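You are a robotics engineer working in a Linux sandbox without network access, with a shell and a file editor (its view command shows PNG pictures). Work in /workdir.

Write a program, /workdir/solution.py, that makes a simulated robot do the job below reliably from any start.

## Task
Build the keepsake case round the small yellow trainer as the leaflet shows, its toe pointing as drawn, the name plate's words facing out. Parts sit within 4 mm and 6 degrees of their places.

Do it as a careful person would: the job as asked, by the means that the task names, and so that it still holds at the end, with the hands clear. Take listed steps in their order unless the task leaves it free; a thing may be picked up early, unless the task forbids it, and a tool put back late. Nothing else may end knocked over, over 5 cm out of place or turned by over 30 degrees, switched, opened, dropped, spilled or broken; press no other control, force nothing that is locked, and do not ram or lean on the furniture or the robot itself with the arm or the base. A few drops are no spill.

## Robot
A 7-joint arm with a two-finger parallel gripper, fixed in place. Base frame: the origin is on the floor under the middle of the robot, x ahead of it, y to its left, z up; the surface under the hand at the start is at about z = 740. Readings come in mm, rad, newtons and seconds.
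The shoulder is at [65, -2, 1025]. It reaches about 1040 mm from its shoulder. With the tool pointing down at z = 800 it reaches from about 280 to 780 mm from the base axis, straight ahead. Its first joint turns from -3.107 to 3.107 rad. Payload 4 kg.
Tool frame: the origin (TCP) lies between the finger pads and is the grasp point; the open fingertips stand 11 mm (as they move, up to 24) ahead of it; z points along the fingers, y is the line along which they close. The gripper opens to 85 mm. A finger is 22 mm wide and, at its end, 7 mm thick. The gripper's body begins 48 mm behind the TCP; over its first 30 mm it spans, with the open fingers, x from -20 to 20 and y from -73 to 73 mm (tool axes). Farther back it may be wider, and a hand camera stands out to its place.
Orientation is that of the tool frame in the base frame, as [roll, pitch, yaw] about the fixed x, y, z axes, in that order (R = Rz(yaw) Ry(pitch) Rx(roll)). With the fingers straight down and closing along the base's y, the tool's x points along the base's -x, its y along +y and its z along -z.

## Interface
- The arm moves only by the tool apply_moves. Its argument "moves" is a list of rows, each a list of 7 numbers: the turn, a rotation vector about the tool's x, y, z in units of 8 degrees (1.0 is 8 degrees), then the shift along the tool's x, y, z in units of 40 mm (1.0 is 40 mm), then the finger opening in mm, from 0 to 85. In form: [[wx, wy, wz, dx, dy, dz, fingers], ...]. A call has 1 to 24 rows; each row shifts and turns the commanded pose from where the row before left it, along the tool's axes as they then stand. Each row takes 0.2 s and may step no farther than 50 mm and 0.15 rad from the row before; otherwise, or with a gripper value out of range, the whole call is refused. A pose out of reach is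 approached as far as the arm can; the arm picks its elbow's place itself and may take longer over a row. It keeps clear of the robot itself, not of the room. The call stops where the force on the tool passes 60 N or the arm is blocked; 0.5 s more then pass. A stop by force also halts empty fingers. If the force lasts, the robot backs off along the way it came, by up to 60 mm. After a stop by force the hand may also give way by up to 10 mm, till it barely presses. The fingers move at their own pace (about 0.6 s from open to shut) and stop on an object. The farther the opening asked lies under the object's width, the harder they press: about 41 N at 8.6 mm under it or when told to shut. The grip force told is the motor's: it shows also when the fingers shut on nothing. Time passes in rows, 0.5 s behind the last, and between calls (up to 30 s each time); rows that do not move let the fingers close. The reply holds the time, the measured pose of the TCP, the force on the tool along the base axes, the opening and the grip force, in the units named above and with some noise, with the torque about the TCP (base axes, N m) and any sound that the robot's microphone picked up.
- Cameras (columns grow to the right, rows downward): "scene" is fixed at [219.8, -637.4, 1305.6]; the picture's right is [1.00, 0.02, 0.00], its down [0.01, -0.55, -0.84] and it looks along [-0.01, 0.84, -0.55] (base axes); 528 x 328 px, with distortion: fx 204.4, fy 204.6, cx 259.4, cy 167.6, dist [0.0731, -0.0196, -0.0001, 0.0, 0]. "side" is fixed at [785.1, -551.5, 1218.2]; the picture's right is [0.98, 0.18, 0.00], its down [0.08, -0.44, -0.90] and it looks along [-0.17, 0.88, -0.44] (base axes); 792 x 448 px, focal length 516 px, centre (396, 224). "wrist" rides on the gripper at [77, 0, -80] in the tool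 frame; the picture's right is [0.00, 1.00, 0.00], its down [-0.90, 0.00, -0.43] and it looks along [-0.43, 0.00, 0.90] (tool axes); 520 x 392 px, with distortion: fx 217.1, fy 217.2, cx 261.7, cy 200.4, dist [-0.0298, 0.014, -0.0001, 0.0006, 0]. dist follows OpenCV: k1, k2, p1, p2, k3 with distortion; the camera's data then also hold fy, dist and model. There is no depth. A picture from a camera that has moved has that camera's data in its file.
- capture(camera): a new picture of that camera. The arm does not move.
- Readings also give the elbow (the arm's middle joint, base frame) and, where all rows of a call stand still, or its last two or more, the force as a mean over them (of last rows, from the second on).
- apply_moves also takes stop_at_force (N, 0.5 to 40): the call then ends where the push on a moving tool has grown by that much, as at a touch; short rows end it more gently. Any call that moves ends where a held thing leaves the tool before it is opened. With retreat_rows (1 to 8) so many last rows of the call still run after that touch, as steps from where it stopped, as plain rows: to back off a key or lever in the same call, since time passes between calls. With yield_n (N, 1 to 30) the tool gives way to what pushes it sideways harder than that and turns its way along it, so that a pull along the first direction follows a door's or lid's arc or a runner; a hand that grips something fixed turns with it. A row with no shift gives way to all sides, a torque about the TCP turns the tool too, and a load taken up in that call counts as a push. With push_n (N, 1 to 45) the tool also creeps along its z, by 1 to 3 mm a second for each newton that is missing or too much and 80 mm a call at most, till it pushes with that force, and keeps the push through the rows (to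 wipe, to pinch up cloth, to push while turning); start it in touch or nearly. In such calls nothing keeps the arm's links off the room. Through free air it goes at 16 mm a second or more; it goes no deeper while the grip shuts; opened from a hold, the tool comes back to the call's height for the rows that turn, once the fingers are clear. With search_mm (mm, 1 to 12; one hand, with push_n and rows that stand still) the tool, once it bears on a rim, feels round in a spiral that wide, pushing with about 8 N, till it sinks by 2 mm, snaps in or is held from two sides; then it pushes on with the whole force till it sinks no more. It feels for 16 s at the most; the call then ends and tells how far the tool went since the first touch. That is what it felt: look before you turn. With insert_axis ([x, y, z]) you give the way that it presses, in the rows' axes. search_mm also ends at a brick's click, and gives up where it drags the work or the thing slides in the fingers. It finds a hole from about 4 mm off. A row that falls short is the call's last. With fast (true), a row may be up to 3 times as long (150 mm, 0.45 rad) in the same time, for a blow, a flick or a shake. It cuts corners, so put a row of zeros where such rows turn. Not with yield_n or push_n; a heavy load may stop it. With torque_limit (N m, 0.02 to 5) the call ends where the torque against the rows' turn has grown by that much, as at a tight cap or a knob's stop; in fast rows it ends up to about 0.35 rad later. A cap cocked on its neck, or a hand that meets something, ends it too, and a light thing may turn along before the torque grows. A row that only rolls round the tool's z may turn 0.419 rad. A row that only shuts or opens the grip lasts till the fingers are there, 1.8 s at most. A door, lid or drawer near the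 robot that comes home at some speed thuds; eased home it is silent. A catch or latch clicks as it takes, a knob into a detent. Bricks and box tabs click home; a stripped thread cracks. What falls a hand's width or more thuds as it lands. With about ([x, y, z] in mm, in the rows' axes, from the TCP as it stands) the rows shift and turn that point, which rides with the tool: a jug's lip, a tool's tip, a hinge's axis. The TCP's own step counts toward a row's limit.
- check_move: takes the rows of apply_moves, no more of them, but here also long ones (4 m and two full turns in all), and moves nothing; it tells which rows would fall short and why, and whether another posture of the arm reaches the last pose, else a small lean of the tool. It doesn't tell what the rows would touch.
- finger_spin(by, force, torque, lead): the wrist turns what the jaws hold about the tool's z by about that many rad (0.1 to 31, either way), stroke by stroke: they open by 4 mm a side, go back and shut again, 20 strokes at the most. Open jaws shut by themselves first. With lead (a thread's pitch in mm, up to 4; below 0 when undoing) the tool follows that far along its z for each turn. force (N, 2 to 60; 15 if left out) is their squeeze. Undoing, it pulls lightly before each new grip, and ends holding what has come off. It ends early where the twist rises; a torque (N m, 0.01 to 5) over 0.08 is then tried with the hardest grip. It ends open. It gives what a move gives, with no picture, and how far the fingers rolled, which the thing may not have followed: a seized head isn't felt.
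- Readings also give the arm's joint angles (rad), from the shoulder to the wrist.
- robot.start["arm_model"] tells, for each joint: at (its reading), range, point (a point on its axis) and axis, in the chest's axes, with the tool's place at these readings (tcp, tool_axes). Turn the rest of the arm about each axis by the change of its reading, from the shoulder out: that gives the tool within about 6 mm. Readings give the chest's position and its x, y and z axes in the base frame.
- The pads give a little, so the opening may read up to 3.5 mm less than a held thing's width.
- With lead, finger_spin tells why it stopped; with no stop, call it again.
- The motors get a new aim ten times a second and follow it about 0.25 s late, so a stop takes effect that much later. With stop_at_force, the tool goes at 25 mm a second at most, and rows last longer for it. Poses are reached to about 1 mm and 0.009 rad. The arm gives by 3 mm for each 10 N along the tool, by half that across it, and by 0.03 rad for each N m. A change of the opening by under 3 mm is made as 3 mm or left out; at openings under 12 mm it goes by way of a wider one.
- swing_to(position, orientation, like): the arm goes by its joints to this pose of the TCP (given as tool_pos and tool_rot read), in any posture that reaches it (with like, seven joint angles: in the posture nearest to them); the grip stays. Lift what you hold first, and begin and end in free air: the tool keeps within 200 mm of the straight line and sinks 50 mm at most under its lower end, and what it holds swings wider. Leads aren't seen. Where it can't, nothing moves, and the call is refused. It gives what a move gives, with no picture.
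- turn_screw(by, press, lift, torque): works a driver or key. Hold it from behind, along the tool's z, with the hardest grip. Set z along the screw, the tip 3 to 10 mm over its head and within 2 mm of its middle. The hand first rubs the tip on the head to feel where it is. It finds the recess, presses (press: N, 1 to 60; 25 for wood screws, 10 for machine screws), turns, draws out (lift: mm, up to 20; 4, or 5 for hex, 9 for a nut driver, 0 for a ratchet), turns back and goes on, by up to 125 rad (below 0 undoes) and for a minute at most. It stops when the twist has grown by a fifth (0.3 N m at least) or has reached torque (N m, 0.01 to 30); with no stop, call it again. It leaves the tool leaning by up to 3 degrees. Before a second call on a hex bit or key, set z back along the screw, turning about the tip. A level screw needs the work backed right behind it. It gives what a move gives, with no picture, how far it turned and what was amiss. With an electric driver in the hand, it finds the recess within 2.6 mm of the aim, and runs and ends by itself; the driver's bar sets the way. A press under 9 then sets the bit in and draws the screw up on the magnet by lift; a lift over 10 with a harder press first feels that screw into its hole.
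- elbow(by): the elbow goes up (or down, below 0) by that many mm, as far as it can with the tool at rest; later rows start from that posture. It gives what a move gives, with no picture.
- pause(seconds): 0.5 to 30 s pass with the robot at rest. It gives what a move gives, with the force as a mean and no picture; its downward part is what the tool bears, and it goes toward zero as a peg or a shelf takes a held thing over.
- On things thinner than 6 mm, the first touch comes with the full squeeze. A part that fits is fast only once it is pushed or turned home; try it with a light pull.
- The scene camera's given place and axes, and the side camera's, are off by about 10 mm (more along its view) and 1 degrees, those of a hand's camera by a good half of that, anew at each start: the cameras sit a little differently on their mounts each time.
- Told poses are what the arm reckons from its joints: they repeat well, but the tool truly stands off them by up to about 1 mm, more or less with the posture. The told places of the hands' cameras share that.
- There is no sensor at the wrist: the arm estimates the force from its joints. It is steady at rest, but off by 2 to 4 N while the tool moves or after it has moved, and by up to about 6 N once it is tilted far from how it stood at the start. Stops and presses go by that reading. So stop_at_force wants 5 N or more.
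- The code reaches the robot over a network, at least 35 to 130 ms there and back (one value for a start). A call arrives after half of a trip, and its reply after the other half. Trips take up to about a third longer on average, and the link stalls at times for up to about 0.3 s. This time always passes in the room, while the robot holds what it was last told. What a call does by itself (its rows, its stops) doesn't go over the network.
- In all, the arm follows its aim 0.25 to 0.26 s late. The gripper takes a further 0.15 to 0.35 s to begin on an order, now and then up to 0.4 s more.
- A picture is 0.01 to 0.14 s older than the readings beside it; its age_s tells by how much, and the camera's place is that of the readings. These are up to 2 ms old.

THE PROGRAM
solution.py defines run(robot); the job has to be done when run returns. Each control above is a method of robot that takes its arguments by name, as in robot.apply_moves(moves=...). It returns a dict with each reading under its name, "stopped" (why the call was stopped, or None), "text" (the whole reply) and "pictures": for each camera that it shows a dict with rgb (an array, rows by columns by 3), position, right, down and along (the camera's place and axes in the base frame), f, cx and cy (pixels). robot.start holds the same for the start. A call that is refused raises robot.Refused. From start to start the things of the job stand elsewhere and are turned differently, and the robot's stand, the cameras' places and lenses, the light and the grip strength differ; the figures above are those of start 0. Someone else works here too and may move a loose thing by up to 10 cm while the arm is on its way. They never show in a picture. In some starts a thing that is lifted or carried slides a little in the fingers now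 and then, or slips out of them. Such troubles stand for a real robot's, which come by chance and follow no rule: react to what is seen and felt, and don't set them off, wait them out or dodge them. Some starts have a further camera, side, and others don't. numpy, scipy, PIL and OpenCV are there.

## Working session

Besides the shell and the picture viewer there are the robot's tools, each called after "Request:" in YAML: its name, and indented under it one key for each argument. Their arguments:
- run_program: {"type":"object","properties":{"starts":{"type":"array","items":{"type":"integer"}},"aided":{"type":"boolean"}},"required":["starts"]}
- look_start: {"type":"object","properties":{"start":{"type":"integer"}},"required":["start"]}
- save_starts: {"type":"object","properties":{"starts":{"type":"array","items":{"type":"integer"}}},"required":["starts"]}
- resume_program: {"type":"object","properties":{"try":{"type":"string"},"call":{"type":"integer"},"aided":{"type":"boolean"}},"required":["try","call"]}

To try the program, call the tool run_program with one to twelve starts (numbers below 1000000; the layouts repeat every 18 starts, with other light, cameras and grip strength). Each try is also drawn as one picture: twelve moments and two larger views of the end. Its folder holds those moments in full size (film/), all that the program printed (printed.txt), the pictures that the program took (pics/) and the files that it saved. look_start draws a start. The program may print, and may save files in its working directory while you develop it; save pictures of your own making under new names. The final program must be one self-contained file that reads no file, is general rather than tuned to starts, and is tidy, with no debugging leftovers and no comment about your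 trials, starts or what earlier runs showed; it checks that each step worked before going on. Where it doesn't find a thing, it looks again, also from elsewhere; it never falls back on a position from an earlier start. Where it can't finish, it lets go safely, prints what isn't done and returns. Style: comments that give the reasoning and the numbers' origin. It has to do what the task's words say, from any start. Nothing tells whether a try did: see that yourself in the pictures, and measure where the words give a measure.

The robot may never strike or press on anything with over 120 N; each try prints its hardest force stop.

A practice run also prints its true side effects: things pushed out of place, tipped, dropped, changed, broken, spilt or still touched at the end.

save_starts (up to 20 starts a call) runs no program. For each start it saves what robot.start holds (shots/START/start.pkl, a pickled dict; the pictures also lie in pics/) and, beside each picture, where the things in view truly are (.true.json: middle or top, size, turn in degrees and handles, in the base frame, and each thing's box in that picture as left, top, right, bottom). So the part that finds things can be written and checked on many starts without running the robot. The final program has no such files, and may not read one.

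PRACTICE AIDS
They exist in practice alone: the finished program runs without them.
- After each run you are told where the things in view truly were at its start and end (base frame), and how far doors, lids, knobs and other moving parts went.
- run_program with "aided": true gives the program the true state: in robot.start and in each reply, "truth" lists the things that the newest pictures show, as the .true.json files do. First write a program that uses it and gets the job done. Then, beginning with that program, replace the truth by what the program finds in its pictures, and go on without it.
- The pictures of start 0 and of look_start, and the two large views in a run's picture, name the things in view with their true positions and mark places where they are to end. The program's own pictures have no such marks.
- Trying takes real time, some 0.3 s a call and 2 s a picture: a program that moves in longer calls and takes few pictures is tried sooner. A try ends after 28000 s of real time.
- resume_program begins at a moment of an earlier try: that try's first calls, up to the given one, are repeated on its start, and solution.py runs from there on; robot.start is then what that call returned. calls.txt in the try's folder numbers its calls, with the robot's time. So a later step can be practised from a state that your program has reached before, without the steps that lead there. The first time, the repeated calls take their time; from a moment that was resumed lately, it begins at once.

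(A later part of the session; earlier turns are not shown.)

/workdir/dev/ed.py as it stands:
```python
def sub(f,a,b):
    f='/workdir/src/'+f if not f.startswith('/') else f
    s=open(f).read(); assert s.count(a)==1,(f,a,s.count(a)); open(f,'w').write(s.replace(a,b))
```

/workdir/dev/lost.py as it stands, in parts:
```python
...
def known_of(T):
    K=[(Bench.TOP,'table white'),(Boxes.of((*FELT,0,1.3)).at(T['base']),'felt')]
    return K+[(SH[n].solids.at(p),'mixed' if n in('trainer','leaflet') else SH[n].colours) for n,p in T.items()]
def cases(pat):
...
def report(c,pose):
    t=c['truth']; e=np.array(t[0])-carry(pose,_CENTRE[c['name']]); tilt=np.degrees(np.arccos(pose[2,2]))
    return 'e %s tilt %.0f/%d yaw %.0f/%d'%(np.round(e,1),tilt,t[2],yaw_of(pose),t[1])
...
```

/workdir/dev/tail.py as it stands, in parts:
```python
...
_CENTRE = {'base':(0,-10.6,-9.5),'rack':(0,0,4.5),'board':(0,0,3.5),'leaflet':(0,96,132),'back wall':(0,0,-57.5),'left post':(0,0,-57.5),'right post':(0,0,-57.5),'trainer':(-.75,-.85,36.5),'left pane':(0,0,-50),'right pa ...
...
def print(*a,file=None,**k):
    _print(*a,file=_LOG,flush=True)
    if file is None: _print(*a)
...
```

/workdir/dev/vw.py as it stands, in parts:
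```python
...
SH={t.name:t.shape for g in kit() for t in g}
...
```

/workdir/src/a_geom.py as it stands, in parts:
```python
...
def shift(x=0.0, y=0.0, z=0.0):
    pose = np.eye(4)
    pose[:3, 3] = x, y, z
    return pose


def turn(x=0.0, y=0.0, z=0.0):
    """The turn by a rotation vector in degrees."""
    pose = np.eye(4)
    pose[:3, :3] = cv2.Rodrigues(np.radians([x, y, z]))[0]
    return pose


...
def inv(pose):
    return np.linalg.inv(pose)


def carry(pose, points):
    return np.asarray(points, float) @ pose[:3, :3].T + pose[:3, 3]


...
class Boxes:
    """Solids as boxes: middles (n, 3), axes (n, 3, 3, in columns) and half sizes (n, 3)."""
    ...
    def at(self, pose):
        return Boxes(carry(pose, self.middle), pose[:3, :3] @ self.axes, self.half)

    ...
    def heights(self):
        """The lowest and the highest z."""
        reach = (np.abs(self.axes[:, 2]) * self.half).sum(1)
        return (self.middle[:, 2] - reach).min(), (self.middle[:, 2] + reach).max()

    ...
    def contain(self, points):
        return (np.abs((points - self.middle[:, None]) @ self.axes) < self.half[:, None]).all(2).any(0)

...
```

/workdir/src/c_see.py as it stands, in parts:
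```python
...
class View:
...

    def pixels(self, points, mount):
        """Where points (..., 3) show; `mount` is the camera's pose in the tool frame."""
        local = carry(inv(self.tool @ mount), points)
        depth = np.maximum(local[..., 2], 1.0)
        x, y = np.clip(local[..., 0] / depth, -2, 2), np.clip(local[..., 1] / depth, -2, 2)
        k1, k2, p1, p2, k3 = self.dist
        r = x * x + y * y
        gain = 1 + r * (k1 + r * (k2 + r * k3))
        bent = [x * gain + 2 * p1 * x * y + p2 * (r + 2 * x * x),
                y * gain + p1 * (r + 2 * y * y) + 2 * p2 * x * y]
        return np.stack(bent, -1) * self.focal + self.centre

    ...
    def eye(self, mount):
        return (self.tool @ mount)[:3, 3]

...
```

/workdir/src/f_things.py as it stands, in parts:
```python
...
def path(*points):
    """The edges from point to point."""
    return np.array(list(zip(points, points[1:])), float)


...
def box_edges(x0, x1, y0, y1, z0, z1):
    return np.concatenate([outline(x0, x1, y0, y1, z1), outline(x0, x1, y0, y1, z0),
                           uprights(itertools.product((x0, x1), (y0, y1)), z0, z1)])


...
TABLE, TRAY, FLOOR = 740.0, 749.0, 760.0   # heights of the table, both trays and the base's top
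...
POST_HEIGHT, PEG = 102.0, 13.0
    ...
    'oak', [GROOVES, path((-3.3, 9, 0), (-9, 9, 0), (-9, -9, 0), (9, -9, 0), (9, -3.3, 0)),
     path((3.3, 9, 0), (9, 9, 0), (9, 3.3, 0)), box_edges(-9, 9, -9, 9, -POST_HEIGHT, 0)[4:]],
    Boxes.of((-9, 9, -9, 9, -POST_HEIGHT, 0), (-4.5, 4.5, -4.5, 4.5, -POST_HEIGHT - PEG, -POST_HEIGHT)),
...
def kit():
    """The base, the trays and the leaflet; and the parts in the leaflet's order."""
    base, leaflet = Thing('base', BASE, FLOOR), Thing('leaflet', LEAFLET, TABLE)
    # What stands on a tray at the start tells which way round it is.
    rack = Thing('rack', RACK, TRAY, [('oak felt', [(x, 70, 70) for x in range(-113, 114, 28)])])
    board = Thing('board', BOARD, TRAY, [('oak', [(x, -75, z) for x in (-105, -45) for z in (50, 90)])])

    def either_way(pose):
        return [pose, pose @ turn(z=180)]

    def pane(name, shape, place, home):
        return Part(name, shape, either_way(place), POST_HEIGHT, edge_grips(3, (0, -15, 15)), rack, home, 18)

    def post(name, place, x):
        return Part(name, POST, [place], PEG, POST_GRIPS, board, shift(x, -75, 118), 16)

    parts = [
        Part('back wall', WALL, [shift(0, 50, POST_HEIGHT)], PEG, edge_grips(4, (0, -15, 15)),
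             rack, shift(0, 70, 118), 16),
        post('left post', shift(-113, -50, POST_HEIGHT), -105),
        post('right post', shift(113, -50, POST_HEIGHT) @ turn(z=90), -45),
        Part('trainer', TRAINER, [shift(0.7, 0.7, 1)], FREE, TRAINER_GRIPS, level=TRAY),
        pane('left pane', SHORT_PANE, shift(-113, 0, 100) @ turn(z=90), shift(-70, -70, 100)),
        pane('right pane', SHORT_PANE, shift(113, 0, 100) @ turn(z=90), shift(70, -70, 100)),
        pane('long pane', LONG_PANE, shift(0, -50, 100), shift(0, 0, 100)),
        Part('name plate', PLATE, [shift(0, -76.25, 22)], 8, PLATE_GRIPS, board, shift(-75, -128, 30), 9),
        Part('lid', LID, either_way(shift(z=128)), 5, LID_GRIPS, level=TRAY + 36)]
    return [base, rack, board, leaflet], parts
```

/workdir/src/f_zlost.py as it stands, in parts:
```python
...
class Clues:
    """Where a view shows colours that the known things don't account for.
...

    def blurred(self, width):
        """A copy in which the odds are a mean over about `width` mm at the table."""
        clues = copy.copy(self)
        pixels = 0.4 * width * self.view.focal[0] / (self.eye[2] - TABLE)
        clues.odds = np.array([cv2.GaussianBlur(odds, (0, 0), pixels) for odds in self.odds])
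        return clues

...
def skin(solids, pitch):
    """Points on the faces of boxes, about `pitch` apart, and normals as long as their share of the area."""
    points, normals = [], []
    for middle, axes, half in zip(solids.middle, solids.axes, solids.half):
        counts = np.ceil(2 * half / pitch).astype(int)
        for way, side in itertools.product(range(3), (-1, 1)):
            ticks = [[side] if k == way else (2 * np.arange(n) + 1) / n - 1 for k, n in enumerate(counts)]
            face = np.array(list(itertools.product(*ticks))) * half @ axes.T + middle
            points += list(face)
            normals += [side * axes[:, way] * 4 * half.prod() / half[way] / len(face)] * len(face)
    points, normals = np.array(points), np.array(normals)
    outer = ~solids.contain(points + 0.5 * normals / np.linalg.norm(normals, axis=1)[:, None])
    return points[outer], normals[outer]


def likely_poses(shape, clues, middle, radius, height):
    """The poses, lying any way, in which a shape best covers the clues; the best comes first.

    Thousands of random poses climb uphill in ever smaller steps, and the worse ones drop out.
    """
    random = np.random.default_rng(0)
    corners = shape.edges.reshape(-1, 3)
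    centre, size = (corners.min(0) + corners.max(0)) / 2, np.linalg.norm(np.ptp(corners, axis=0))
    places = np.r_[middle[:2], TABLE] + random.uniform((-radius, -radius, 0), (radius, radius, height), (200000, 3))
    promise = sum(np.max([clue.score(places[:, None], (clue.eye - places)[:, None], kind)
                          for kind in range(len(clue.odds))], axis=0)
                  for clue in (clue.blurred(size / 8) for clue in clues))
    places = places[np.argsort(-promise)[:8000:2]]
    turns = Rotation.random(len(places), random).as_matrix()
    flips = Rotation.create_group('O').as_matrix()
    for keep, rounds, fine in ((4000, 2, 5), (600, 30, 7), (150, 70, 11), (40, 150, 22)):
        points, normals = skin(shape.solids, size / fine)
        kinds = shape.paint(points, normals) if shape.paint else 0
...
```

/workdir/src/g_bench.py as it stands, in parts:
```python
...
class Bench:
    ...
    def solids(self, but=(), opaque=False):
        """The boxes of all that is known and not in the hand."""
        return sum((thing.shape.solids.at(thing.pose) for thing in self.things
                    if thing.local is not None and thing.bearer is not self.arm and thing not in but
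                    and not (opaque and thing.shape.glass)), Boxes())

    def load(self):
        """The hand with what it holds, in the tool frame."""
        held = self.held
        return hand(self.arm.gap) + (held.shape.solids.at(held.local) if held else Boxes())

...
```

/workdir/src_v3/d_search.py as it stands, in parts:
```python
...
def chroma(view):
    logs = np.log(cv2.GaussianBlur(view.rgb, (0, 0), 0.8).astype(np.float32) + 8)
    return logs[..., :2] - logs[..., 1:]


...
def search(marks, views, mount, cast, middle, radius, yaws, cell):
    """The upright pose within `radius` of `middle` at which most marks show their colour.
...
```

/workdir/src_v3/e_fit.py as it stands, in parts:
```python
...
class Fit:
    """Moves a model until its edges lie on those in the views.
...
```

View /tmp/m.png

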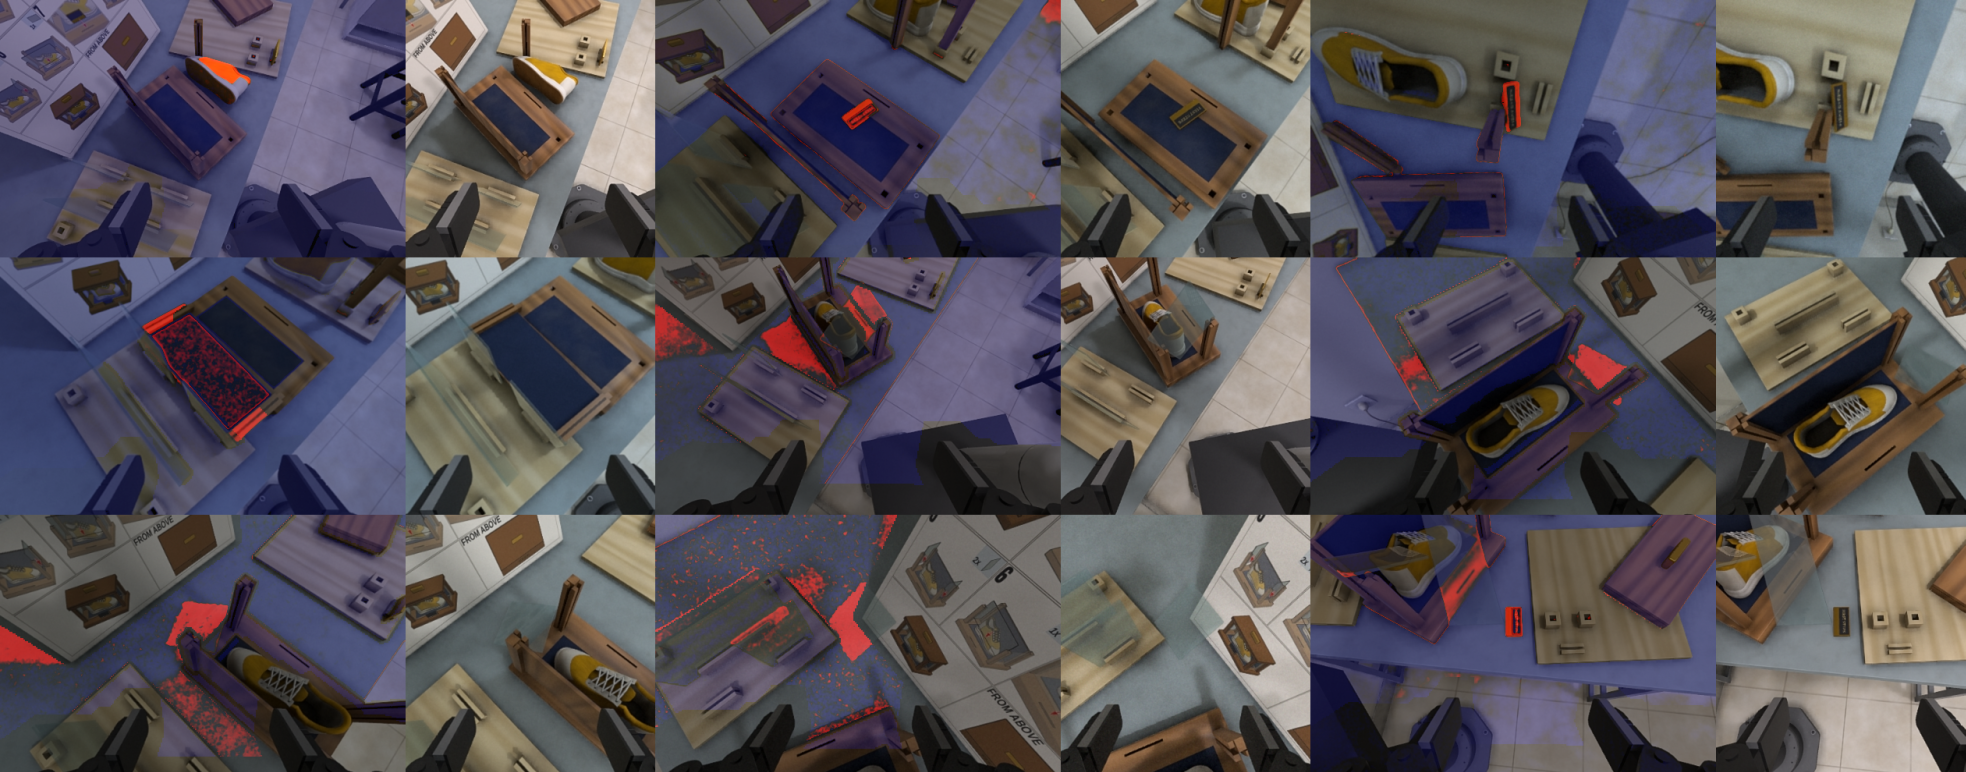

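```bash
cd /workdir; sed -i "s/'table white')/'table')/" dev/lost.py; cat > /tmp/t.py <<'E'
exec(open('/workdir/dev/lost.py').read())
out={}
for r,C in cases(sys.argv[1]):
    fallen={}
    for c in C:
        if not c['truth'] or c['truth'][0][2]<700: continue
        t0=time.time(); v=c['far'][0]; m=v.d['mount']; T={**v.d['things'],**fallen}; sh=SH[c['name']]
        cl=[Clues(v,m,c['cast'],known_of(T),sh.colours.split()) for v in c['far']]; t1=time.time()
        P,S=likely_poses(sh,cl,c['drop'],280,140); t2=time.time()
        s='%s %-10s far %5.0f %s'%(r[4:],c['name'],S[0],report(c,P[0]).split(' yaw')[0])
        if c['near']:
            cl+=[Clues(v,m,c['cast'],known_of(T),sh.colours.split()) for v in c['near']]
            P,S=likely_poses(sh,cl,np.array(c['truth'][0]),60,140); s+=' | all %5.0f %s'%(S[0],report(c,P[0]))
        out[r,c['name']]=P,S,T
        fallen[c['name']]=P[0]
        print(s,flush=True)
pickle.dump(out,open('/tmp/P%s.pkl'%sys.argv[1][:3],'wb'))
E
(OMP_NUM_THREADS=1 python3 /tmp/t.py '018_*' > /tmp/a.txt 2>&1 &  OMP_NUM_THREADS=1 python3 /tmp/t.py '020_*' > /tmp/b.txt 2>&1; wait) ; cat /tmp/a.txt /tmp/b.txt | sed 's/  */ /g;s/start//;s/tilt //g'
```

```text
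Still running in the background as job /tmp/bash_jobs.1000/7862adb3a85a (pid 6746).
```

```bash
cat /tmp/bash_jobs.1000/7862adb3a85a/stdout | sed 's/ e / /g;s/back //;s/name //'
```

```text
1 right post far 0 [ -39.3 -271. 34.9] 82/0 | all 8173 [-0.1 0. -0.7] 0/0 yaw 66/65
1 trainer far 2644 [-10.2 -16.4 -12.2] 4/96 | all 11077 [38.9 29.2 5.2] 22/96 yaw -135/28
10 wall far 12643 [-0.2 0.5 -1.2] 106/100 | all 38374 [-0.5 -0.3 0.6] 104/100 yaw -142/-143
10 right post far 269 [-52.3 4.9 -6.7] 108/80 | all 1553 [-1.8 3.5 -1.2] 78/80 yaw 145/25
10 plate far 3531 [ 0.9 0. -1.9] 91/90 | all 10106 [ 0.1 -0.3 -2.2] 90/90 yaw -151/-151
11 wall far 160 [ 224.9 332.1 -174.9] 128/0 | all 39349 [ -1.2 -0. -10.9] 180/0 yaw -135/45
11 right post far 2637 [ -0.8 2. -11. ] 180/0 | all 10109 [-0.9 1.3 -1.1] 1/0 yaw -138/36
11 plate far 1342 [-2.8 5.5 2.2] 99/90 | all 4932 [0.8 0.1 1.3] 106/90 yaw 123/123
13 wall far 18531 [-1.8 -1.2 -2.5] 101/98 | all 58421 [-1.1 -1.3 -2.7] 103/98 yaw -44/-44
13 left post far 3570 [ 0.5 -0.9 -2.1] 97/97 | all 10114 [ 0. -1.3 -2.2] 99/97 yaw -82/129
13 trainer far 3056 [-15.9 -1.3 20.9] 154/97 | all 13491 [-34.8 0.7 10.7] 16/97 yaw -10/-29
13 lid far 35838 [-2.4 -0.2 1.9] 4/4 | all 108559 [-2.4 1.7 -1.3] 4/4 yaw 112/-68
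20 wall far 18912 [ 0. 0. -0.2] 23/21 | all 73420 [ -3.4 2.4 -10.5] 157/21 yaw -140/41
20 right post far 2866 [ 1. 0.2 -6.3] 90/90 | all 9702 [-0.2 -0.4 -2.1] 91/90 yaw 113/-83
20 plate far 195 [-243. 238.6 -98.5] 139/35 | all 786 [ 2.7 5.9 10. ] 10/35 yaw 147/-32
22 wall far 11431 [ 3.9 -4.5 0.9] 110/86 | all 39053 [-3. 1.2 6.4] 74/86 yaw 42/42
22 left post far 2383 [-0.5 -0.4 -5.5] 1/0 | all 9441 [-0.2 0.2 -1.8] 0/0 yaw 166/-14
22 trainer far 3515 [ 8.3 -3.5 -5.1] 10/27 | all 9706 [ 4.9 -2.8 0.7] 11/27 yaw 55/46
5 wall far 43169 [ 0.3 -0.4 1.7] 89/91 | all 147026 [-0.1 -0.6 0.5] 92/91 yaw 129/130
5 left post far 4275 [-0.1 -1.7 -2. ] 86/84 | all 12262 [-0.5 -1. -1.3] 85/84 yaw -36/138
5 lid far 40675 [-1.5 7.4 25.1] 163/20 | all 131716 [-1.1 0.2 -2. ] 21/20 yaw 122/-57
6 wall far 34939 [-0.1 -0.1 -0.6] 47/47 | all 67946 [1.4 3.1 3.5] 131/47 yaw -114/66
6 right post far 2790 [-0.3 -2.6 -0.2] 88/90 | all 8909 [ 0.7 -1.5 -1.3] 89/90 yaw 125/-56
6 plate far 3140 [-0.2 -0.4 0.3] 83/98 | all 8904 [ 0. -0.7 0.9] 82/98 yaw -3/177
1 left pane far 357 [ -17.3 -222.9 54.4] 47/60 | all 85 [-45.5 17.8 130.2] 96/60 yaw 34/93
1 right pane far 6304 [ 1.4 -0.1 3.7] 93/95 | all 19786 [-0.2 -0.4 2.5] 88/95 yaw 50/50
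1 long pane far 5687 [-2.2 3.4 14.1] 23/30 | all 540962 [ -1.7 -4.3 -204.2] 172/30 yaw -12/23
1 plate far 594 [ 53.1 -110.2 -18.7] 65/90 | all 3715 [-1.2 0.7 0.9] 105/90 yaw -128/-128
10 left pane far 2956 [ 1.3 6.9 -8.1] 56/120 | all 19344 [ 1.8 1.2 -3. ] 121/120 yaw 132/-51
10 right pane far 7854 [ 1.1 0.7 -4.4] 91/90 | all 32696 [ 0.8 -1.1 -3.5] 88/90 yaw -135/45
10 long pane far 8940 [3.6 3.4 8.1] 95/74 | all 25597 [-1.2 3.3 11.9] 90/74 yaw -164/19
10 plate far 888 [ 55.5 -79.8 27.1] 68/90 | all 0 [-33.6 -50.1 8.4] 81/90 yaw -48/-83
11 right pane far 9568 [-2.1 -0.4 5.1] 88/95 | all 28875 [-0.9 -0.3 5.7] 89/95 yaw 72/72
11 long pane far 0 [-277.3 -141.8 -33.8] 7/13 | all 10266 [ 1.8 1.2 -0.4] 11/13 yaw 48/48
11 plate far 2596 [ 0.3 -0.3 -1.8] 90/90 | all 7819 [ 0. 0.1 -1. ] 89/90 yaw -146/35
13 left pane far 9704 [ 0.4 0.8 -1. ] 114/70 | all 29412 [-0.5 1. -0.1] 68/70 yaw 43/43
13 right pane far 8400 [-0.7 -1.1 -1. ] 126/58 | all 25142 [ 4.9 -8.8 7.1] 125/58 yaw -141/38
13 long pane far 11166 [-0.2 0.5 -3. ] 22/26 | all 40994 [-0.4 -1. -0.6] 157/26 yaw 115/115
13 plate far 2397 [-1.1 0.5 -1.9] 88/90 | all 7039 [-0.9 0. -0.8] 90/90 yaw 142/-39
20 left pane far 459 [ 11.2 -237.2 -49.5] 149/90 | all 3291 [ 0.8 -0.8 0.5] 89/90 yaw -91/63
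20 right pane far 1434 [-2.5 -2.5 5.3] 85/90 | all 7050 [0.1 2.5 0.3] 90/90 yaw -137/45
20 long pane far 3 [-316.4 -162.3 -57.8] 156/12 | all 10 [ -5.2 -11.1 60.6] 87/12 yaw 65/63
20 plate far 142 [-216.1 246.1 -73.3] 140/90 | all 2062 [-1. -0.4 -0.5] 89/90 yaw 29/138
6 left pane far 6701 [-0.7 -0.7 7. ] 86/106 | all 21316 [0.1 0.3 8.4] 88/106 yaw -138/-138
6 right pane far 0 [-354.5 -216.4 -32.5] 64/90 | all 3683 [ 47.3 -40.5 -0.9] 90/90 yaw -36/-43
6 long pane far 21451 [-5.8 2.3 3.7] 92/80 | all 57879 [-5.6 0.6 5.9] 92/80 yaw -126/50
6 plate far 753 [ 21.2 -70.2 -17.5] 69/90 | all 1923 [ 31.1 -57.3 -17.3] 75/90 yaw 60/48
```

```bash
cd /workdir; cat > /tmp/e.py <<'E'
exec(open('/workdir/dev/ed.py').read())
s=open('/workdir/src/f_zlost.py').read(); i=s.index('def likely_poses')
s=s[:i]+'''class Cover:
    """Rates poses of a shape by how well it covers the clues, and by whether it could lie so.

    The shape is taken as points, `fine` of them along its diagonal. While a pose is still far off,
    what speaks against it counts only by the share `strict`.
    """

    def __init__(self, shape, clues, ground, fine, strict=1.0):
        self.size = np.linalg.norm(np.ptp(shape.edges.reshape(-1, 3), axis=0))
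        self.points, self.normals = skin(shape.solids, self.size / fine)
        self.kinds = shape.paint(self.points, self.normals) if shape.paint else 0
        self.clues, self.ground = [clue.softened(self.size / fine, strict) for clue in clues], ground
        # What a perfect match would score, were the odds 1.
        self.worth = np.linalg.norm(self.normals, axis=1).sum() / 4 * sum(
            (clue.view.focal[0] / (clue.eye[2] - TABLE)) ** 2 for clue in clues)

    def spots(self, poses):
        return self.points @ poses[:, :3, :3].transpose(0, 2, 1) + poses[:, None, :3, 3]

    def __call__(self, poses):
        spots, normals = self.spots(poses), self.normals @ poses[:, :3, :3].transpose(0, 2, 1)
        score = sum(clue.score(spots, normals, self.kinds) for clue in self.clues) / self.worth
        room = self.ground.room(spots)
        # It neither floats nor sinks in, and it rather lies low.
        return (score - 0.004 * np.maximum(room.min(1) - 2, 0) - 0.1 * np.clip(-room - 1, 0, 10).mean(1)
                - 0.001 * (spots[..., 2].mean(1) - TABLE))


class Ground:
    """The height of what is known, in cells of 2 mm round a point."""

    def __init__(self, solids, middle, radius=500):
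        self.corner, self.heights = middle[:2] - radius, np.full((radius, radius), TABLE, np.float32)
        points = skin(solids, 1.5)[0]
        np.maximum.at(self.heights, self.cells(points), points[:, 2])

    def cells(self, points):
        cells = np.clip((points[..., :2] - self.corner) / 2, 0, len(self.heights) - 1).astype(int)
        return cells[..., 0], cells[..., 1]

    def room(self, points):
        return points[..., 2] - self.heights[self.cells(points)]


def likely_poses(shape, clues, ground, middle, radius, guesses=()):
    """The poses, lying any way, in which a shape best covers the clues; the best comes first.

    Thousands of random poses climb uphill in ever smaller steps, and the worse ones drop out.
    """
    random = np.random.default_rng(0)
    cover, about = Cover(shape, clues, ground, 7, 0.3), shift(*shape.solids.middle[0])
    places = np.r_[middle[:2], TABLE] + random.uniform((-radius, -radius, 0), (radius, radius, 150), (200000, 3))
    promise = sum(np.max([clue.score(places[:, None], (clue.eye - places)[:, None] ** 1, kind)
                          for kind in range(len(clue.odds))], axis=0) for clue in cover.clues)
    poses = np.tile(np.eye(4), (4000, 1, 1))
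    poses[:, :3, 3] = places[np.argsort(-promise)[:8000:2]]
    poses[:, :3, :3] = Rotation.random(len(poses), random).as_matrix()
    # Half of them start square to the table, as things mostly lie.
    poses[::2, :3, :3] = (Rotation.from_euler('z', random.uniform(0, 7, (2000, 1))).as_matrix()
                          @ SQUARE_TURNS[random.integers(24, size=2000), :3, :3])
    poses = poses @ inv(about)
    poses[:, 2, 3] -= ground.room(cover.spots(poses)).min(1).clip(0)
    for keep, rounds, fine, strict in ((800, 20, 7, 0.2), (200, 50, 10, 0.5), (40, 150, 20, 1.0)):
        cover = Cover(shape, clues, ground, fine, strict)
        scores = cover(poses)
        poses = np.array([*poses[np.argsort(-scores)[:keep]], *guesses])
        scores, count = cover(poses), len(poses)
        for _ in range(rounds):
            # A step moves some of the freedoms, by little or much; now and then it turns the shape over.
            steps = random.normal(size=(count, 6)) * (random.random((count, 6)) < 0.5) * random.lognormal(size=(count, 1))
            moves = np.tile(np.eye(4), (count, 1, 1))
            moves[:, :3, 3] = steps[:, :3] * cover.size / fine / 5
            moves[:, :3, :3] = Rotation.from_rotvec(steps[:, 3:] / fine).as_matrix()
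            over = random.random(count) < 0.15
            moves[over] = SQUARE_TURNS[random.integers(24, size=over.sum())]
            moved = poses @ about @ moves @ inv(about)
            tried = cover(moved)
            poses[tried > scores], scores = moved[tried > scores], np.maximum(tried, scores)
    return poses[np.argsort(-scores)], cover


SQUARE_TURNS = np.array([turn(*vector) for vector in Rotation.create_group('O').as_rotvec(degrees=True)])


def best_fit(shape, poses, cover, views, mount, others):
    """Refine the best few of `poses` by their edges, each also in the ways round that look alike."""
    about, starts = shift(*shape.solids.middle[0]), []
    corners = shape.solids.half[0] * list(itertools.product((-1, 1), repeat=3))
    for pose in poses:
        spots = carry(pose @ about, corners)
        if len(starts) < 4 and all(np.linalg.norm(spots[:, None] - other, axis=2).min(1).max() > 5 for _, other in starts):
            starts.append((pose, spots))
    if shape.glass:
        views = [view.keen() for view in views]

    def refined(pose, reaches):
        fit = Fit(shape.edges, shape.solids, pose, others, views, mount, pose @ about, (4, 4, 4, 6, 6, 6), reaches=reaches)
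        fit.colours = cover(fit.pose[None])[0]
        fit.merit = fit.support + 0.5 * fit.colours / max(cover(poses[:1])[0], 0.1)
        return fit

    fit = max((refined(pose, reaches) for pose, _ in starts for reaches in ((9, 6, 4, 3, 2, 1.5), (3, 3, 2, 1.5))),
              key=lambda fit: fit.merit)
    alike = [way for way in SQUARE_TURNS if np.abs(np.abs(way[:3, :3]) @ corners[-1] - corners[-1]).max() < 6]
    fits = [refined(fit.pose @ about @ way @ inv(about), (3, 2, 1.5)) for way in alike]
    note('ways', np.sort([fit.merit for fit in fits])[::-1])
    return max(fits, key=lambda fit: fit.merit)
'''
open('/workdir/src/f_zlost.py','w').write(s)
f='f_zlost.py'
sub(f,'''    def blurred(self, width):
        """A copy in which the odds are a mean over about `width` mm at the table."""''','''    def softened(self, width, strict):
        """A copy in which the odds are a mean over `width` mm at the table, those below 0 scaled by `strict`."""''')
sub(f,"cv2.GaussianBlur(odds, (0, 0), pixels)","cv2.GaussianBlur(np.maximum(odds, strict * odds), (0, 0), pixels)")
sub(f,'''            ticks = [[side] if k == way else (2 * np.arange(n) + 1) / n - 1 for k, n in enumerate(counts)]
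            face = np.array(list(itertools.product(*ticks))) * half @ axes.T + middle
            points += list(face)
            normals += [side * axes[:, way] * 4 * half.prod() / half[way] / len(face)] * len(face)
    points, normals = np.array(points), np.array(normals)
''','''            ticks = [[side] if k == way else (2 * np.arange(n) + 1) / n - 1 for k, n in enumerate(counts)]
            face = np.stack(np.meshgrid(*ticks), -1).reshape(-1, 3) * half @ axes.T + middle
            points.append(face)
            normals.append(np.tile(side * axes[:, way] * 4 * half.prod() / half[way] / len(face), (len(face), 1)))
    points, normals = np.concatenate(points), np.concatenate(normals)
''')
sub(f,'''    outer = ~solids.contain(points + 0.5 * normals / np.linalg.norm(normals, axis=1)[:, None])
    return points[outer], normals[outer]
''','''    return points, normals
''')
sub(f,'''        self.points, self.normals = skin(shape.solids, self.size / fine)
''','''        points, normals = skin(shape.solids, self.size / fine)
        outer = ~shape.solids.contain(points + 0.5 * normals / np.linalg.norm(normals, axis=1)[:, None])
        self.points, self.normals = points[outer], normals[outer]
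''')
sub(f,"(clue.eye - places)[:, None] ** 1","(clue.eye - places)[:, None]")
sub('c_see.py','''    def pixels(self,''','''    def keen(self):
        """The same view with the redness as a fourth colour, which is what a pane changes most."""
        view = copy.copy(self)
        view.image = np.dstack([0.7 * self.image, 400 * chroma(self)[..., 0]])
        return view

    def pixels(self,''')
sub('f_things.py',"box_edges(-9, 9, -9, 9, -POST_HEIGHT, 0)[4:]],","box_edges(-9, 9, -9, 9, -POST_HEIGHT, 0)[4:],\n     box_edges(-4.5, 4.5, -4.5, 4.5, -POST_HEIGHT - PEG, -POST_HEIGHT)[4:]],")
E
python3 /tmp/e.py
cat >> dev/lost.py <<'E'
def note(*a): global LAST; LAST=a
def cached(c,key,T):
    f='/tmp/cl/%s_%s_%s.pkl'%(c['run'],c['name'].replace(' ','_'),key); os.makedirs('/tmp/cl',exist_ok=True)
    if os.path.exists(f):
        out=[]
        for v,(o,d) in zip(c[key],pickle.load(open(f,'rb'))):
            k=Clues.__new__(Clues); k.view,k.mount,k.odds,k.depth=v,v.d['mount'],o.astype(np.float32),d.astype(np.float32); k.eye=v.eye(k.mount); out.append(k)
        return out
    cl=[Clues(v,v.d['mount'],c['cast'],known_of(T),SH[c['name']].colours.split()) for v in c[key]]
    pickle.dump([(k.odds.astype(np.float16),np.minimum(k.depth,6e4).astype(np.float16)) for k in cl],open(f,'wb')); return cl
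E
cat > /tmp/t.py <<'E'
exec(open('/workdir/dev/lost.py').read())
out={}; old=pickle.load(open('/tmp/P%s.pkl'%sys.argv[1][:3],'rb'))
SKIP={('020_start1','left pane'),('020_start1','long pane'),('020_start10','name plate'),('020_start6','name plate'),('018_start10','right post')}
for r,C in cases(sys.argv[1]):
    for c in C:
        if not c['truth'] or c['truth'][0][2]<700 or (r,c['name']) in SKIP or len(sys.argv)>2 and not re.search(sys.argv[2],c['name']): continue
        t0=time.time(); v=c['far'][0]; m=v.d['mount']; T=old[r,c['name']][2]; sh=SH[c['name']]
        sol=lambda glass: sum((SH[n].solids.at(p) for n,p in T.items() if glass or not SH[n].glass),Boxes())
        G=Ground(sol(True),c['drop'])
        cl=cached(c,'far',T); P,cov=likely_poses(sh,cl,G,c['drop'],280)
        s='%s %-10s far %.2f |e|%.0f'%(r[9:],c['name'],cov(P[:1])[0],np.linalg.norm(np.array(c['truth'][0])-carry(P[0],_CENTRE[c['name']])))
        cl+=cached(c,'near',T); P,cov=likely_poses(sh,cl,G,np.array(c['truth'][0]),60,P[:3]); s+=' all %.2f'%cov(P[:1])[0]
        fit=best_fit(sh,P,cov,c['near']+c['far'],m,sol(False))
        s+=' fit col %.2f sup %.2f %s ways %s'%(fit.colours,fit.support,report(c,fit.pose),LAST[1][:3]-LAST[1][0])
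        out[r,c['name']]=fit.pose
        print(s,'%.0fs'%(time.time()-t0),flush=True)
pickle.dump(out,open('/tmp/F%s.pkl'%sys.argv[1][:3],'wb'))
E
cat > /tmp/both.sh <<'E'
(OMP_NUM_THREADS=1 python3 /tmp/t.py '018_*' $1 > /tmp/a.txt 2>&1 &  OMP_NUM_THREADS=1 python3 /tmp/t.py '020_*' $1 > /tmp/b.txt 2>&1; wait) ; cat /tmp/a.txt /tmp/b.txt | sed 's/  */ /g;s/tilt //g;s/ e / /g;s/back //;s/name //;s/\[ /[/g;s/ways \[0. /w[/'
E
bash /tmp/both.sh
```

```text
1 right post far 0.64 |e|7 all 0.77 fit col 0.74 sup 0.88 [0.5 -0.3 -0.9] 0/0 yaw 65/65 w[-0.04 -0.09] 22s
1 trainer far 0.21 |e|21 all 0.25 fit col 0.20 sup 0.36 [-4.4 -12. 9.7] 161/96 yaw 44/28 w[-0.28 -0.72] 36s
10 wall far 0.57 |e|1 all 0.55 fit col 0.53 sup 0.87 [-0. 0.1 -0.6] 101/100 yaw -143/-143 w[-0.05 -1.86] 28s
10 plate far 2.45 |e|2 all 2.25 fit col 2.24 sup 0.90 [0.4 0.1 -1. ] 94/90 yaw 29/-151 w[-0. -0.46] 22s
11 wall far 0.37 |e|7 all 0.48 fit col 0.47 sup 0.87 [-0.8 -0.5 -0.9] 0/0 yaw 45/45 w[-0.12 -1.67] 28s
11 right post far 0.75 |e|2 all 0.95 fit col 0.93 sup 0.92 [-0.3 0.6 -1.1] 0/0 yaw 36/36 w[-0.1 -0.1] 21s
11 plate far 1.03 |e|1 all 1.03 fit col 0.99 sup 0.87 [0. -0.2 -1. ] 90/90 yaw 123/123 w[-0.55 -0.55] 23s
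13 wall far 0.83 |e|2 all 0.92 fit col 0.90 sup 0.80 [-1.6 -0.3 -0.7] 98/98 yaw -44/-44 w[-0.07 -1.3 ] 22s
13 left post far 1.08 |e|3 all 0.96 fit col 0.95 sup 0.80 [-0.3 -0.5 -0.4] 97/97 yaw 126/129 w[-0.01 -0.06] 18s
13 trainer far 0.19 |e|33 all 0.18 fit col 0.16 sup 0.34 [18.8 -10. 18.5] 156/97 yaw 172/-29 w[-0.45 -0.93] 35s
13 lid far 1.21 |e|3 all 1.20 fit col 1.19 sup 0.88 [-0.8 -0.5 0.8] 4/4 yaw 112/-68 w[-0. -0.19] 26s
20 wall far 0.81 |e|11 all 1.07 fit col 1.06 sup 0.77 [-0.5 -0.2 -0.1] 22/21 yaw 41/41 w[-0.09 -1.05] 28s
20 right post far 1.08 |e|1 all 1.18 fit col 1.15 sup 0.82 [-0.3 0.8 0.3] 90/90 yaw 98/-83 w[-0. -0.05] 21s
20 plate far -0.04 |e|391 all 0.28 fit col 0.22 sup 0.80 [-0.8 -0.1 0.8] 33/35 yaw -33/-32 w[-1.01 -1.02] 22s
22 wall far 0.44 |e|1 all 0.53 fit col 0.51 sup 0.82 [0.4 -0.1 -0.9] 86/86 yaw 42/42 w[-0.09 -2.13] 25s
22 left post far 0.69 |e|1 all 0.84 fit col 0.84 sup 0.89 [-0.2 0.1 -0.8] 0/0 yaw -15/-14 w[-0.08 -0.09] 19s
22 trainer far 0.29 |e|8 all 0.25 fit col 0.20 sup 0.83 [0.5 -1.3 0.3] 27/27 yaw 46/46 w[-1.26 -1.48] 34s
5 wall far 1.93 |e|1 all 2.14 fit col 2.11 sup 0.87 [0.3 -0.3 -0.2] 91/91 yaw 130/130 w[-0.15 -1.25] 26s
5 left post far 1.37 |e|2 all 1.26 fit col 1.25 sup 0.88 [-0.1 -0.1 -0.5] 84/84 yaw 138/138 w[-0.04 -0.06] 21s
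5 lid far 1.42 |e|5 all 1.62 fit col 1.60 sup 0.89 [-0.4 0.3 0.1] 20/20 yaw -57/-57 w[-0. -0.01] 27s
6 wall far 1.49 |e|1 all 0.88 fit col 0.86 sup 0.31 [0.3 1.8 0.9] 131/47 yaw -115/66 w[-0.02 -1.57] 27s
6 right post far 0.87 |e|3 all 0.97 fit col 0.96 sup 0.83 [-0.2 -0.5 -0.4] 90/90 yaw 42/-56 w[-0.02 -0.15] 22s
6 plate far 2.13 |e|2 all 1.92 fit col 1.90 sup 0.92 [0.3 -0.4 -0.2] 79/98 yaw -3/177 w[-0.01 -0.48] 22s
1 right pane far 0.90 |e|2 all 0.90 fit col 0.89 sup 0.89 [-0.6 -0.6 -0.3] 85/95 yaw -130/50 w[-0. -0.] 28s
1 plate far 0.76 |e|1 all 0.76 fit col 0.63 sup 0.89 [0.4 -0.3 1.1] 97/90 yaw -128/-128 w[-0.55 -0.55] 23s
10 left pane far 0.45 |e|6 all 1.06 fit col 1.03 sup 0.73 [0. 0.4 -1.3] 120/120 yaw -50/-51 w[-0. -0.] 27s
10 right pane far 1.10 |e|5 all 1.66 fit col 1.64 sup 0.54 [0.8 0.7 -1.3] 90/90 yaw -135/45 w[-0. -0.] 26s
10 long pane far 0.38 |e|7 all 0.34 fit col 0.11 sup 0.74 [-0.4 0.2 -1.2] 75/74 yaw 19/19 w[-0. -0.] 24s
11 right pane far 1.27 |e|4 all 1.27 fit col 1.23 sup 0.64 [-0.2 -0.1 -0.8] 85/95 yaw -108/72 w[-0. -0.] 26s
11 long pane far 0.08 |e|3 all 0.15 fit col 0.14 sup 0.63 [0.3 0.3 -1.5] 168/13 yaw 48/48 w[-0. -0.] 23s
11 plate far 1.65 |e|1 all 1.67 fit col 1.64 sup 0.93 [-0.2 0.4 -0.3] 95/90 yaw 35/35 w[-0. -0.5] 18s
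13 left pane far 1.33 |e|2 all 1.28 fit col 1.26 sup 0.73 [-1.1 0. -0.2] 110/70 yaw -137/43 w[-0. -0.] 21s
13 right pane far 1.21 |e|2 all 1.19 fit col 1.15 sup 0.64 [-0.9 0.2 -0.5] 121/58 yaw -142/38 w[-0. -0.01] 26s
13 long pane far 0.58 |e|3 all 0.70 fit col 0.69 sup 0.69 [-1.5 -0.3 -0.2] 154/26 yaw 115/115 w[-0. -0.] 24s
13 plate far 1.47 |e|2 all 1.42 fit col 1.41 sup 0.92 [-0.7 0.5 0.2] 93/90 yaw -39/-39 w[-0. -0.51] 22s
20 left pane far 0.02 |e|3 all 0.09 fit col 0.07 sup 0.53 [0.2 0.1 -1.7] 90/90 yaw 63/63 w[-0. -0.] 28s
20 right pane far 0.19 |e|8 all 0.37 fit col 0.28 sup 0.63 [0.4 0.5 -0.3] 89/90 yaw 46/45 w[-0. -0.] 25s
20 long pane far -0.00 |e|420 all -0.00 fit col -0.03 sup 1.00 [-381.2 -221.1 69.3] 89/12 yaw -51/63 w[-0.01 -0.01] 23s
20 plate far 0.36 |e|2 all 0.46 fit col 0.43 sup 0.85 [-0.5 -0.3 0.1] 90/90 yaw 32/138 w[-0.17 -0.42] 17s
6 left pane far 0.75 |e|6 all 0.82 fit col 0.65 sup 0.45 [-2.5 3.4 3.6] 102/106 yaw -138/-138 w[-0. -0.01] 26s
6 right pane far -0.00 |e|413 all -0.00 fit col -0.00 sup 0.00 [-328.3 -250.6 0.5] 90/90 yaw 9/-43 w[-0. -0.] 24s
6 long pane far 1.29 |e|1 all 1.10 fit col 1.08 sup 0.63 [0.5 -1.2 -0.5] 99/80 yaw -129/50 w[-0. -0.] 22s
```

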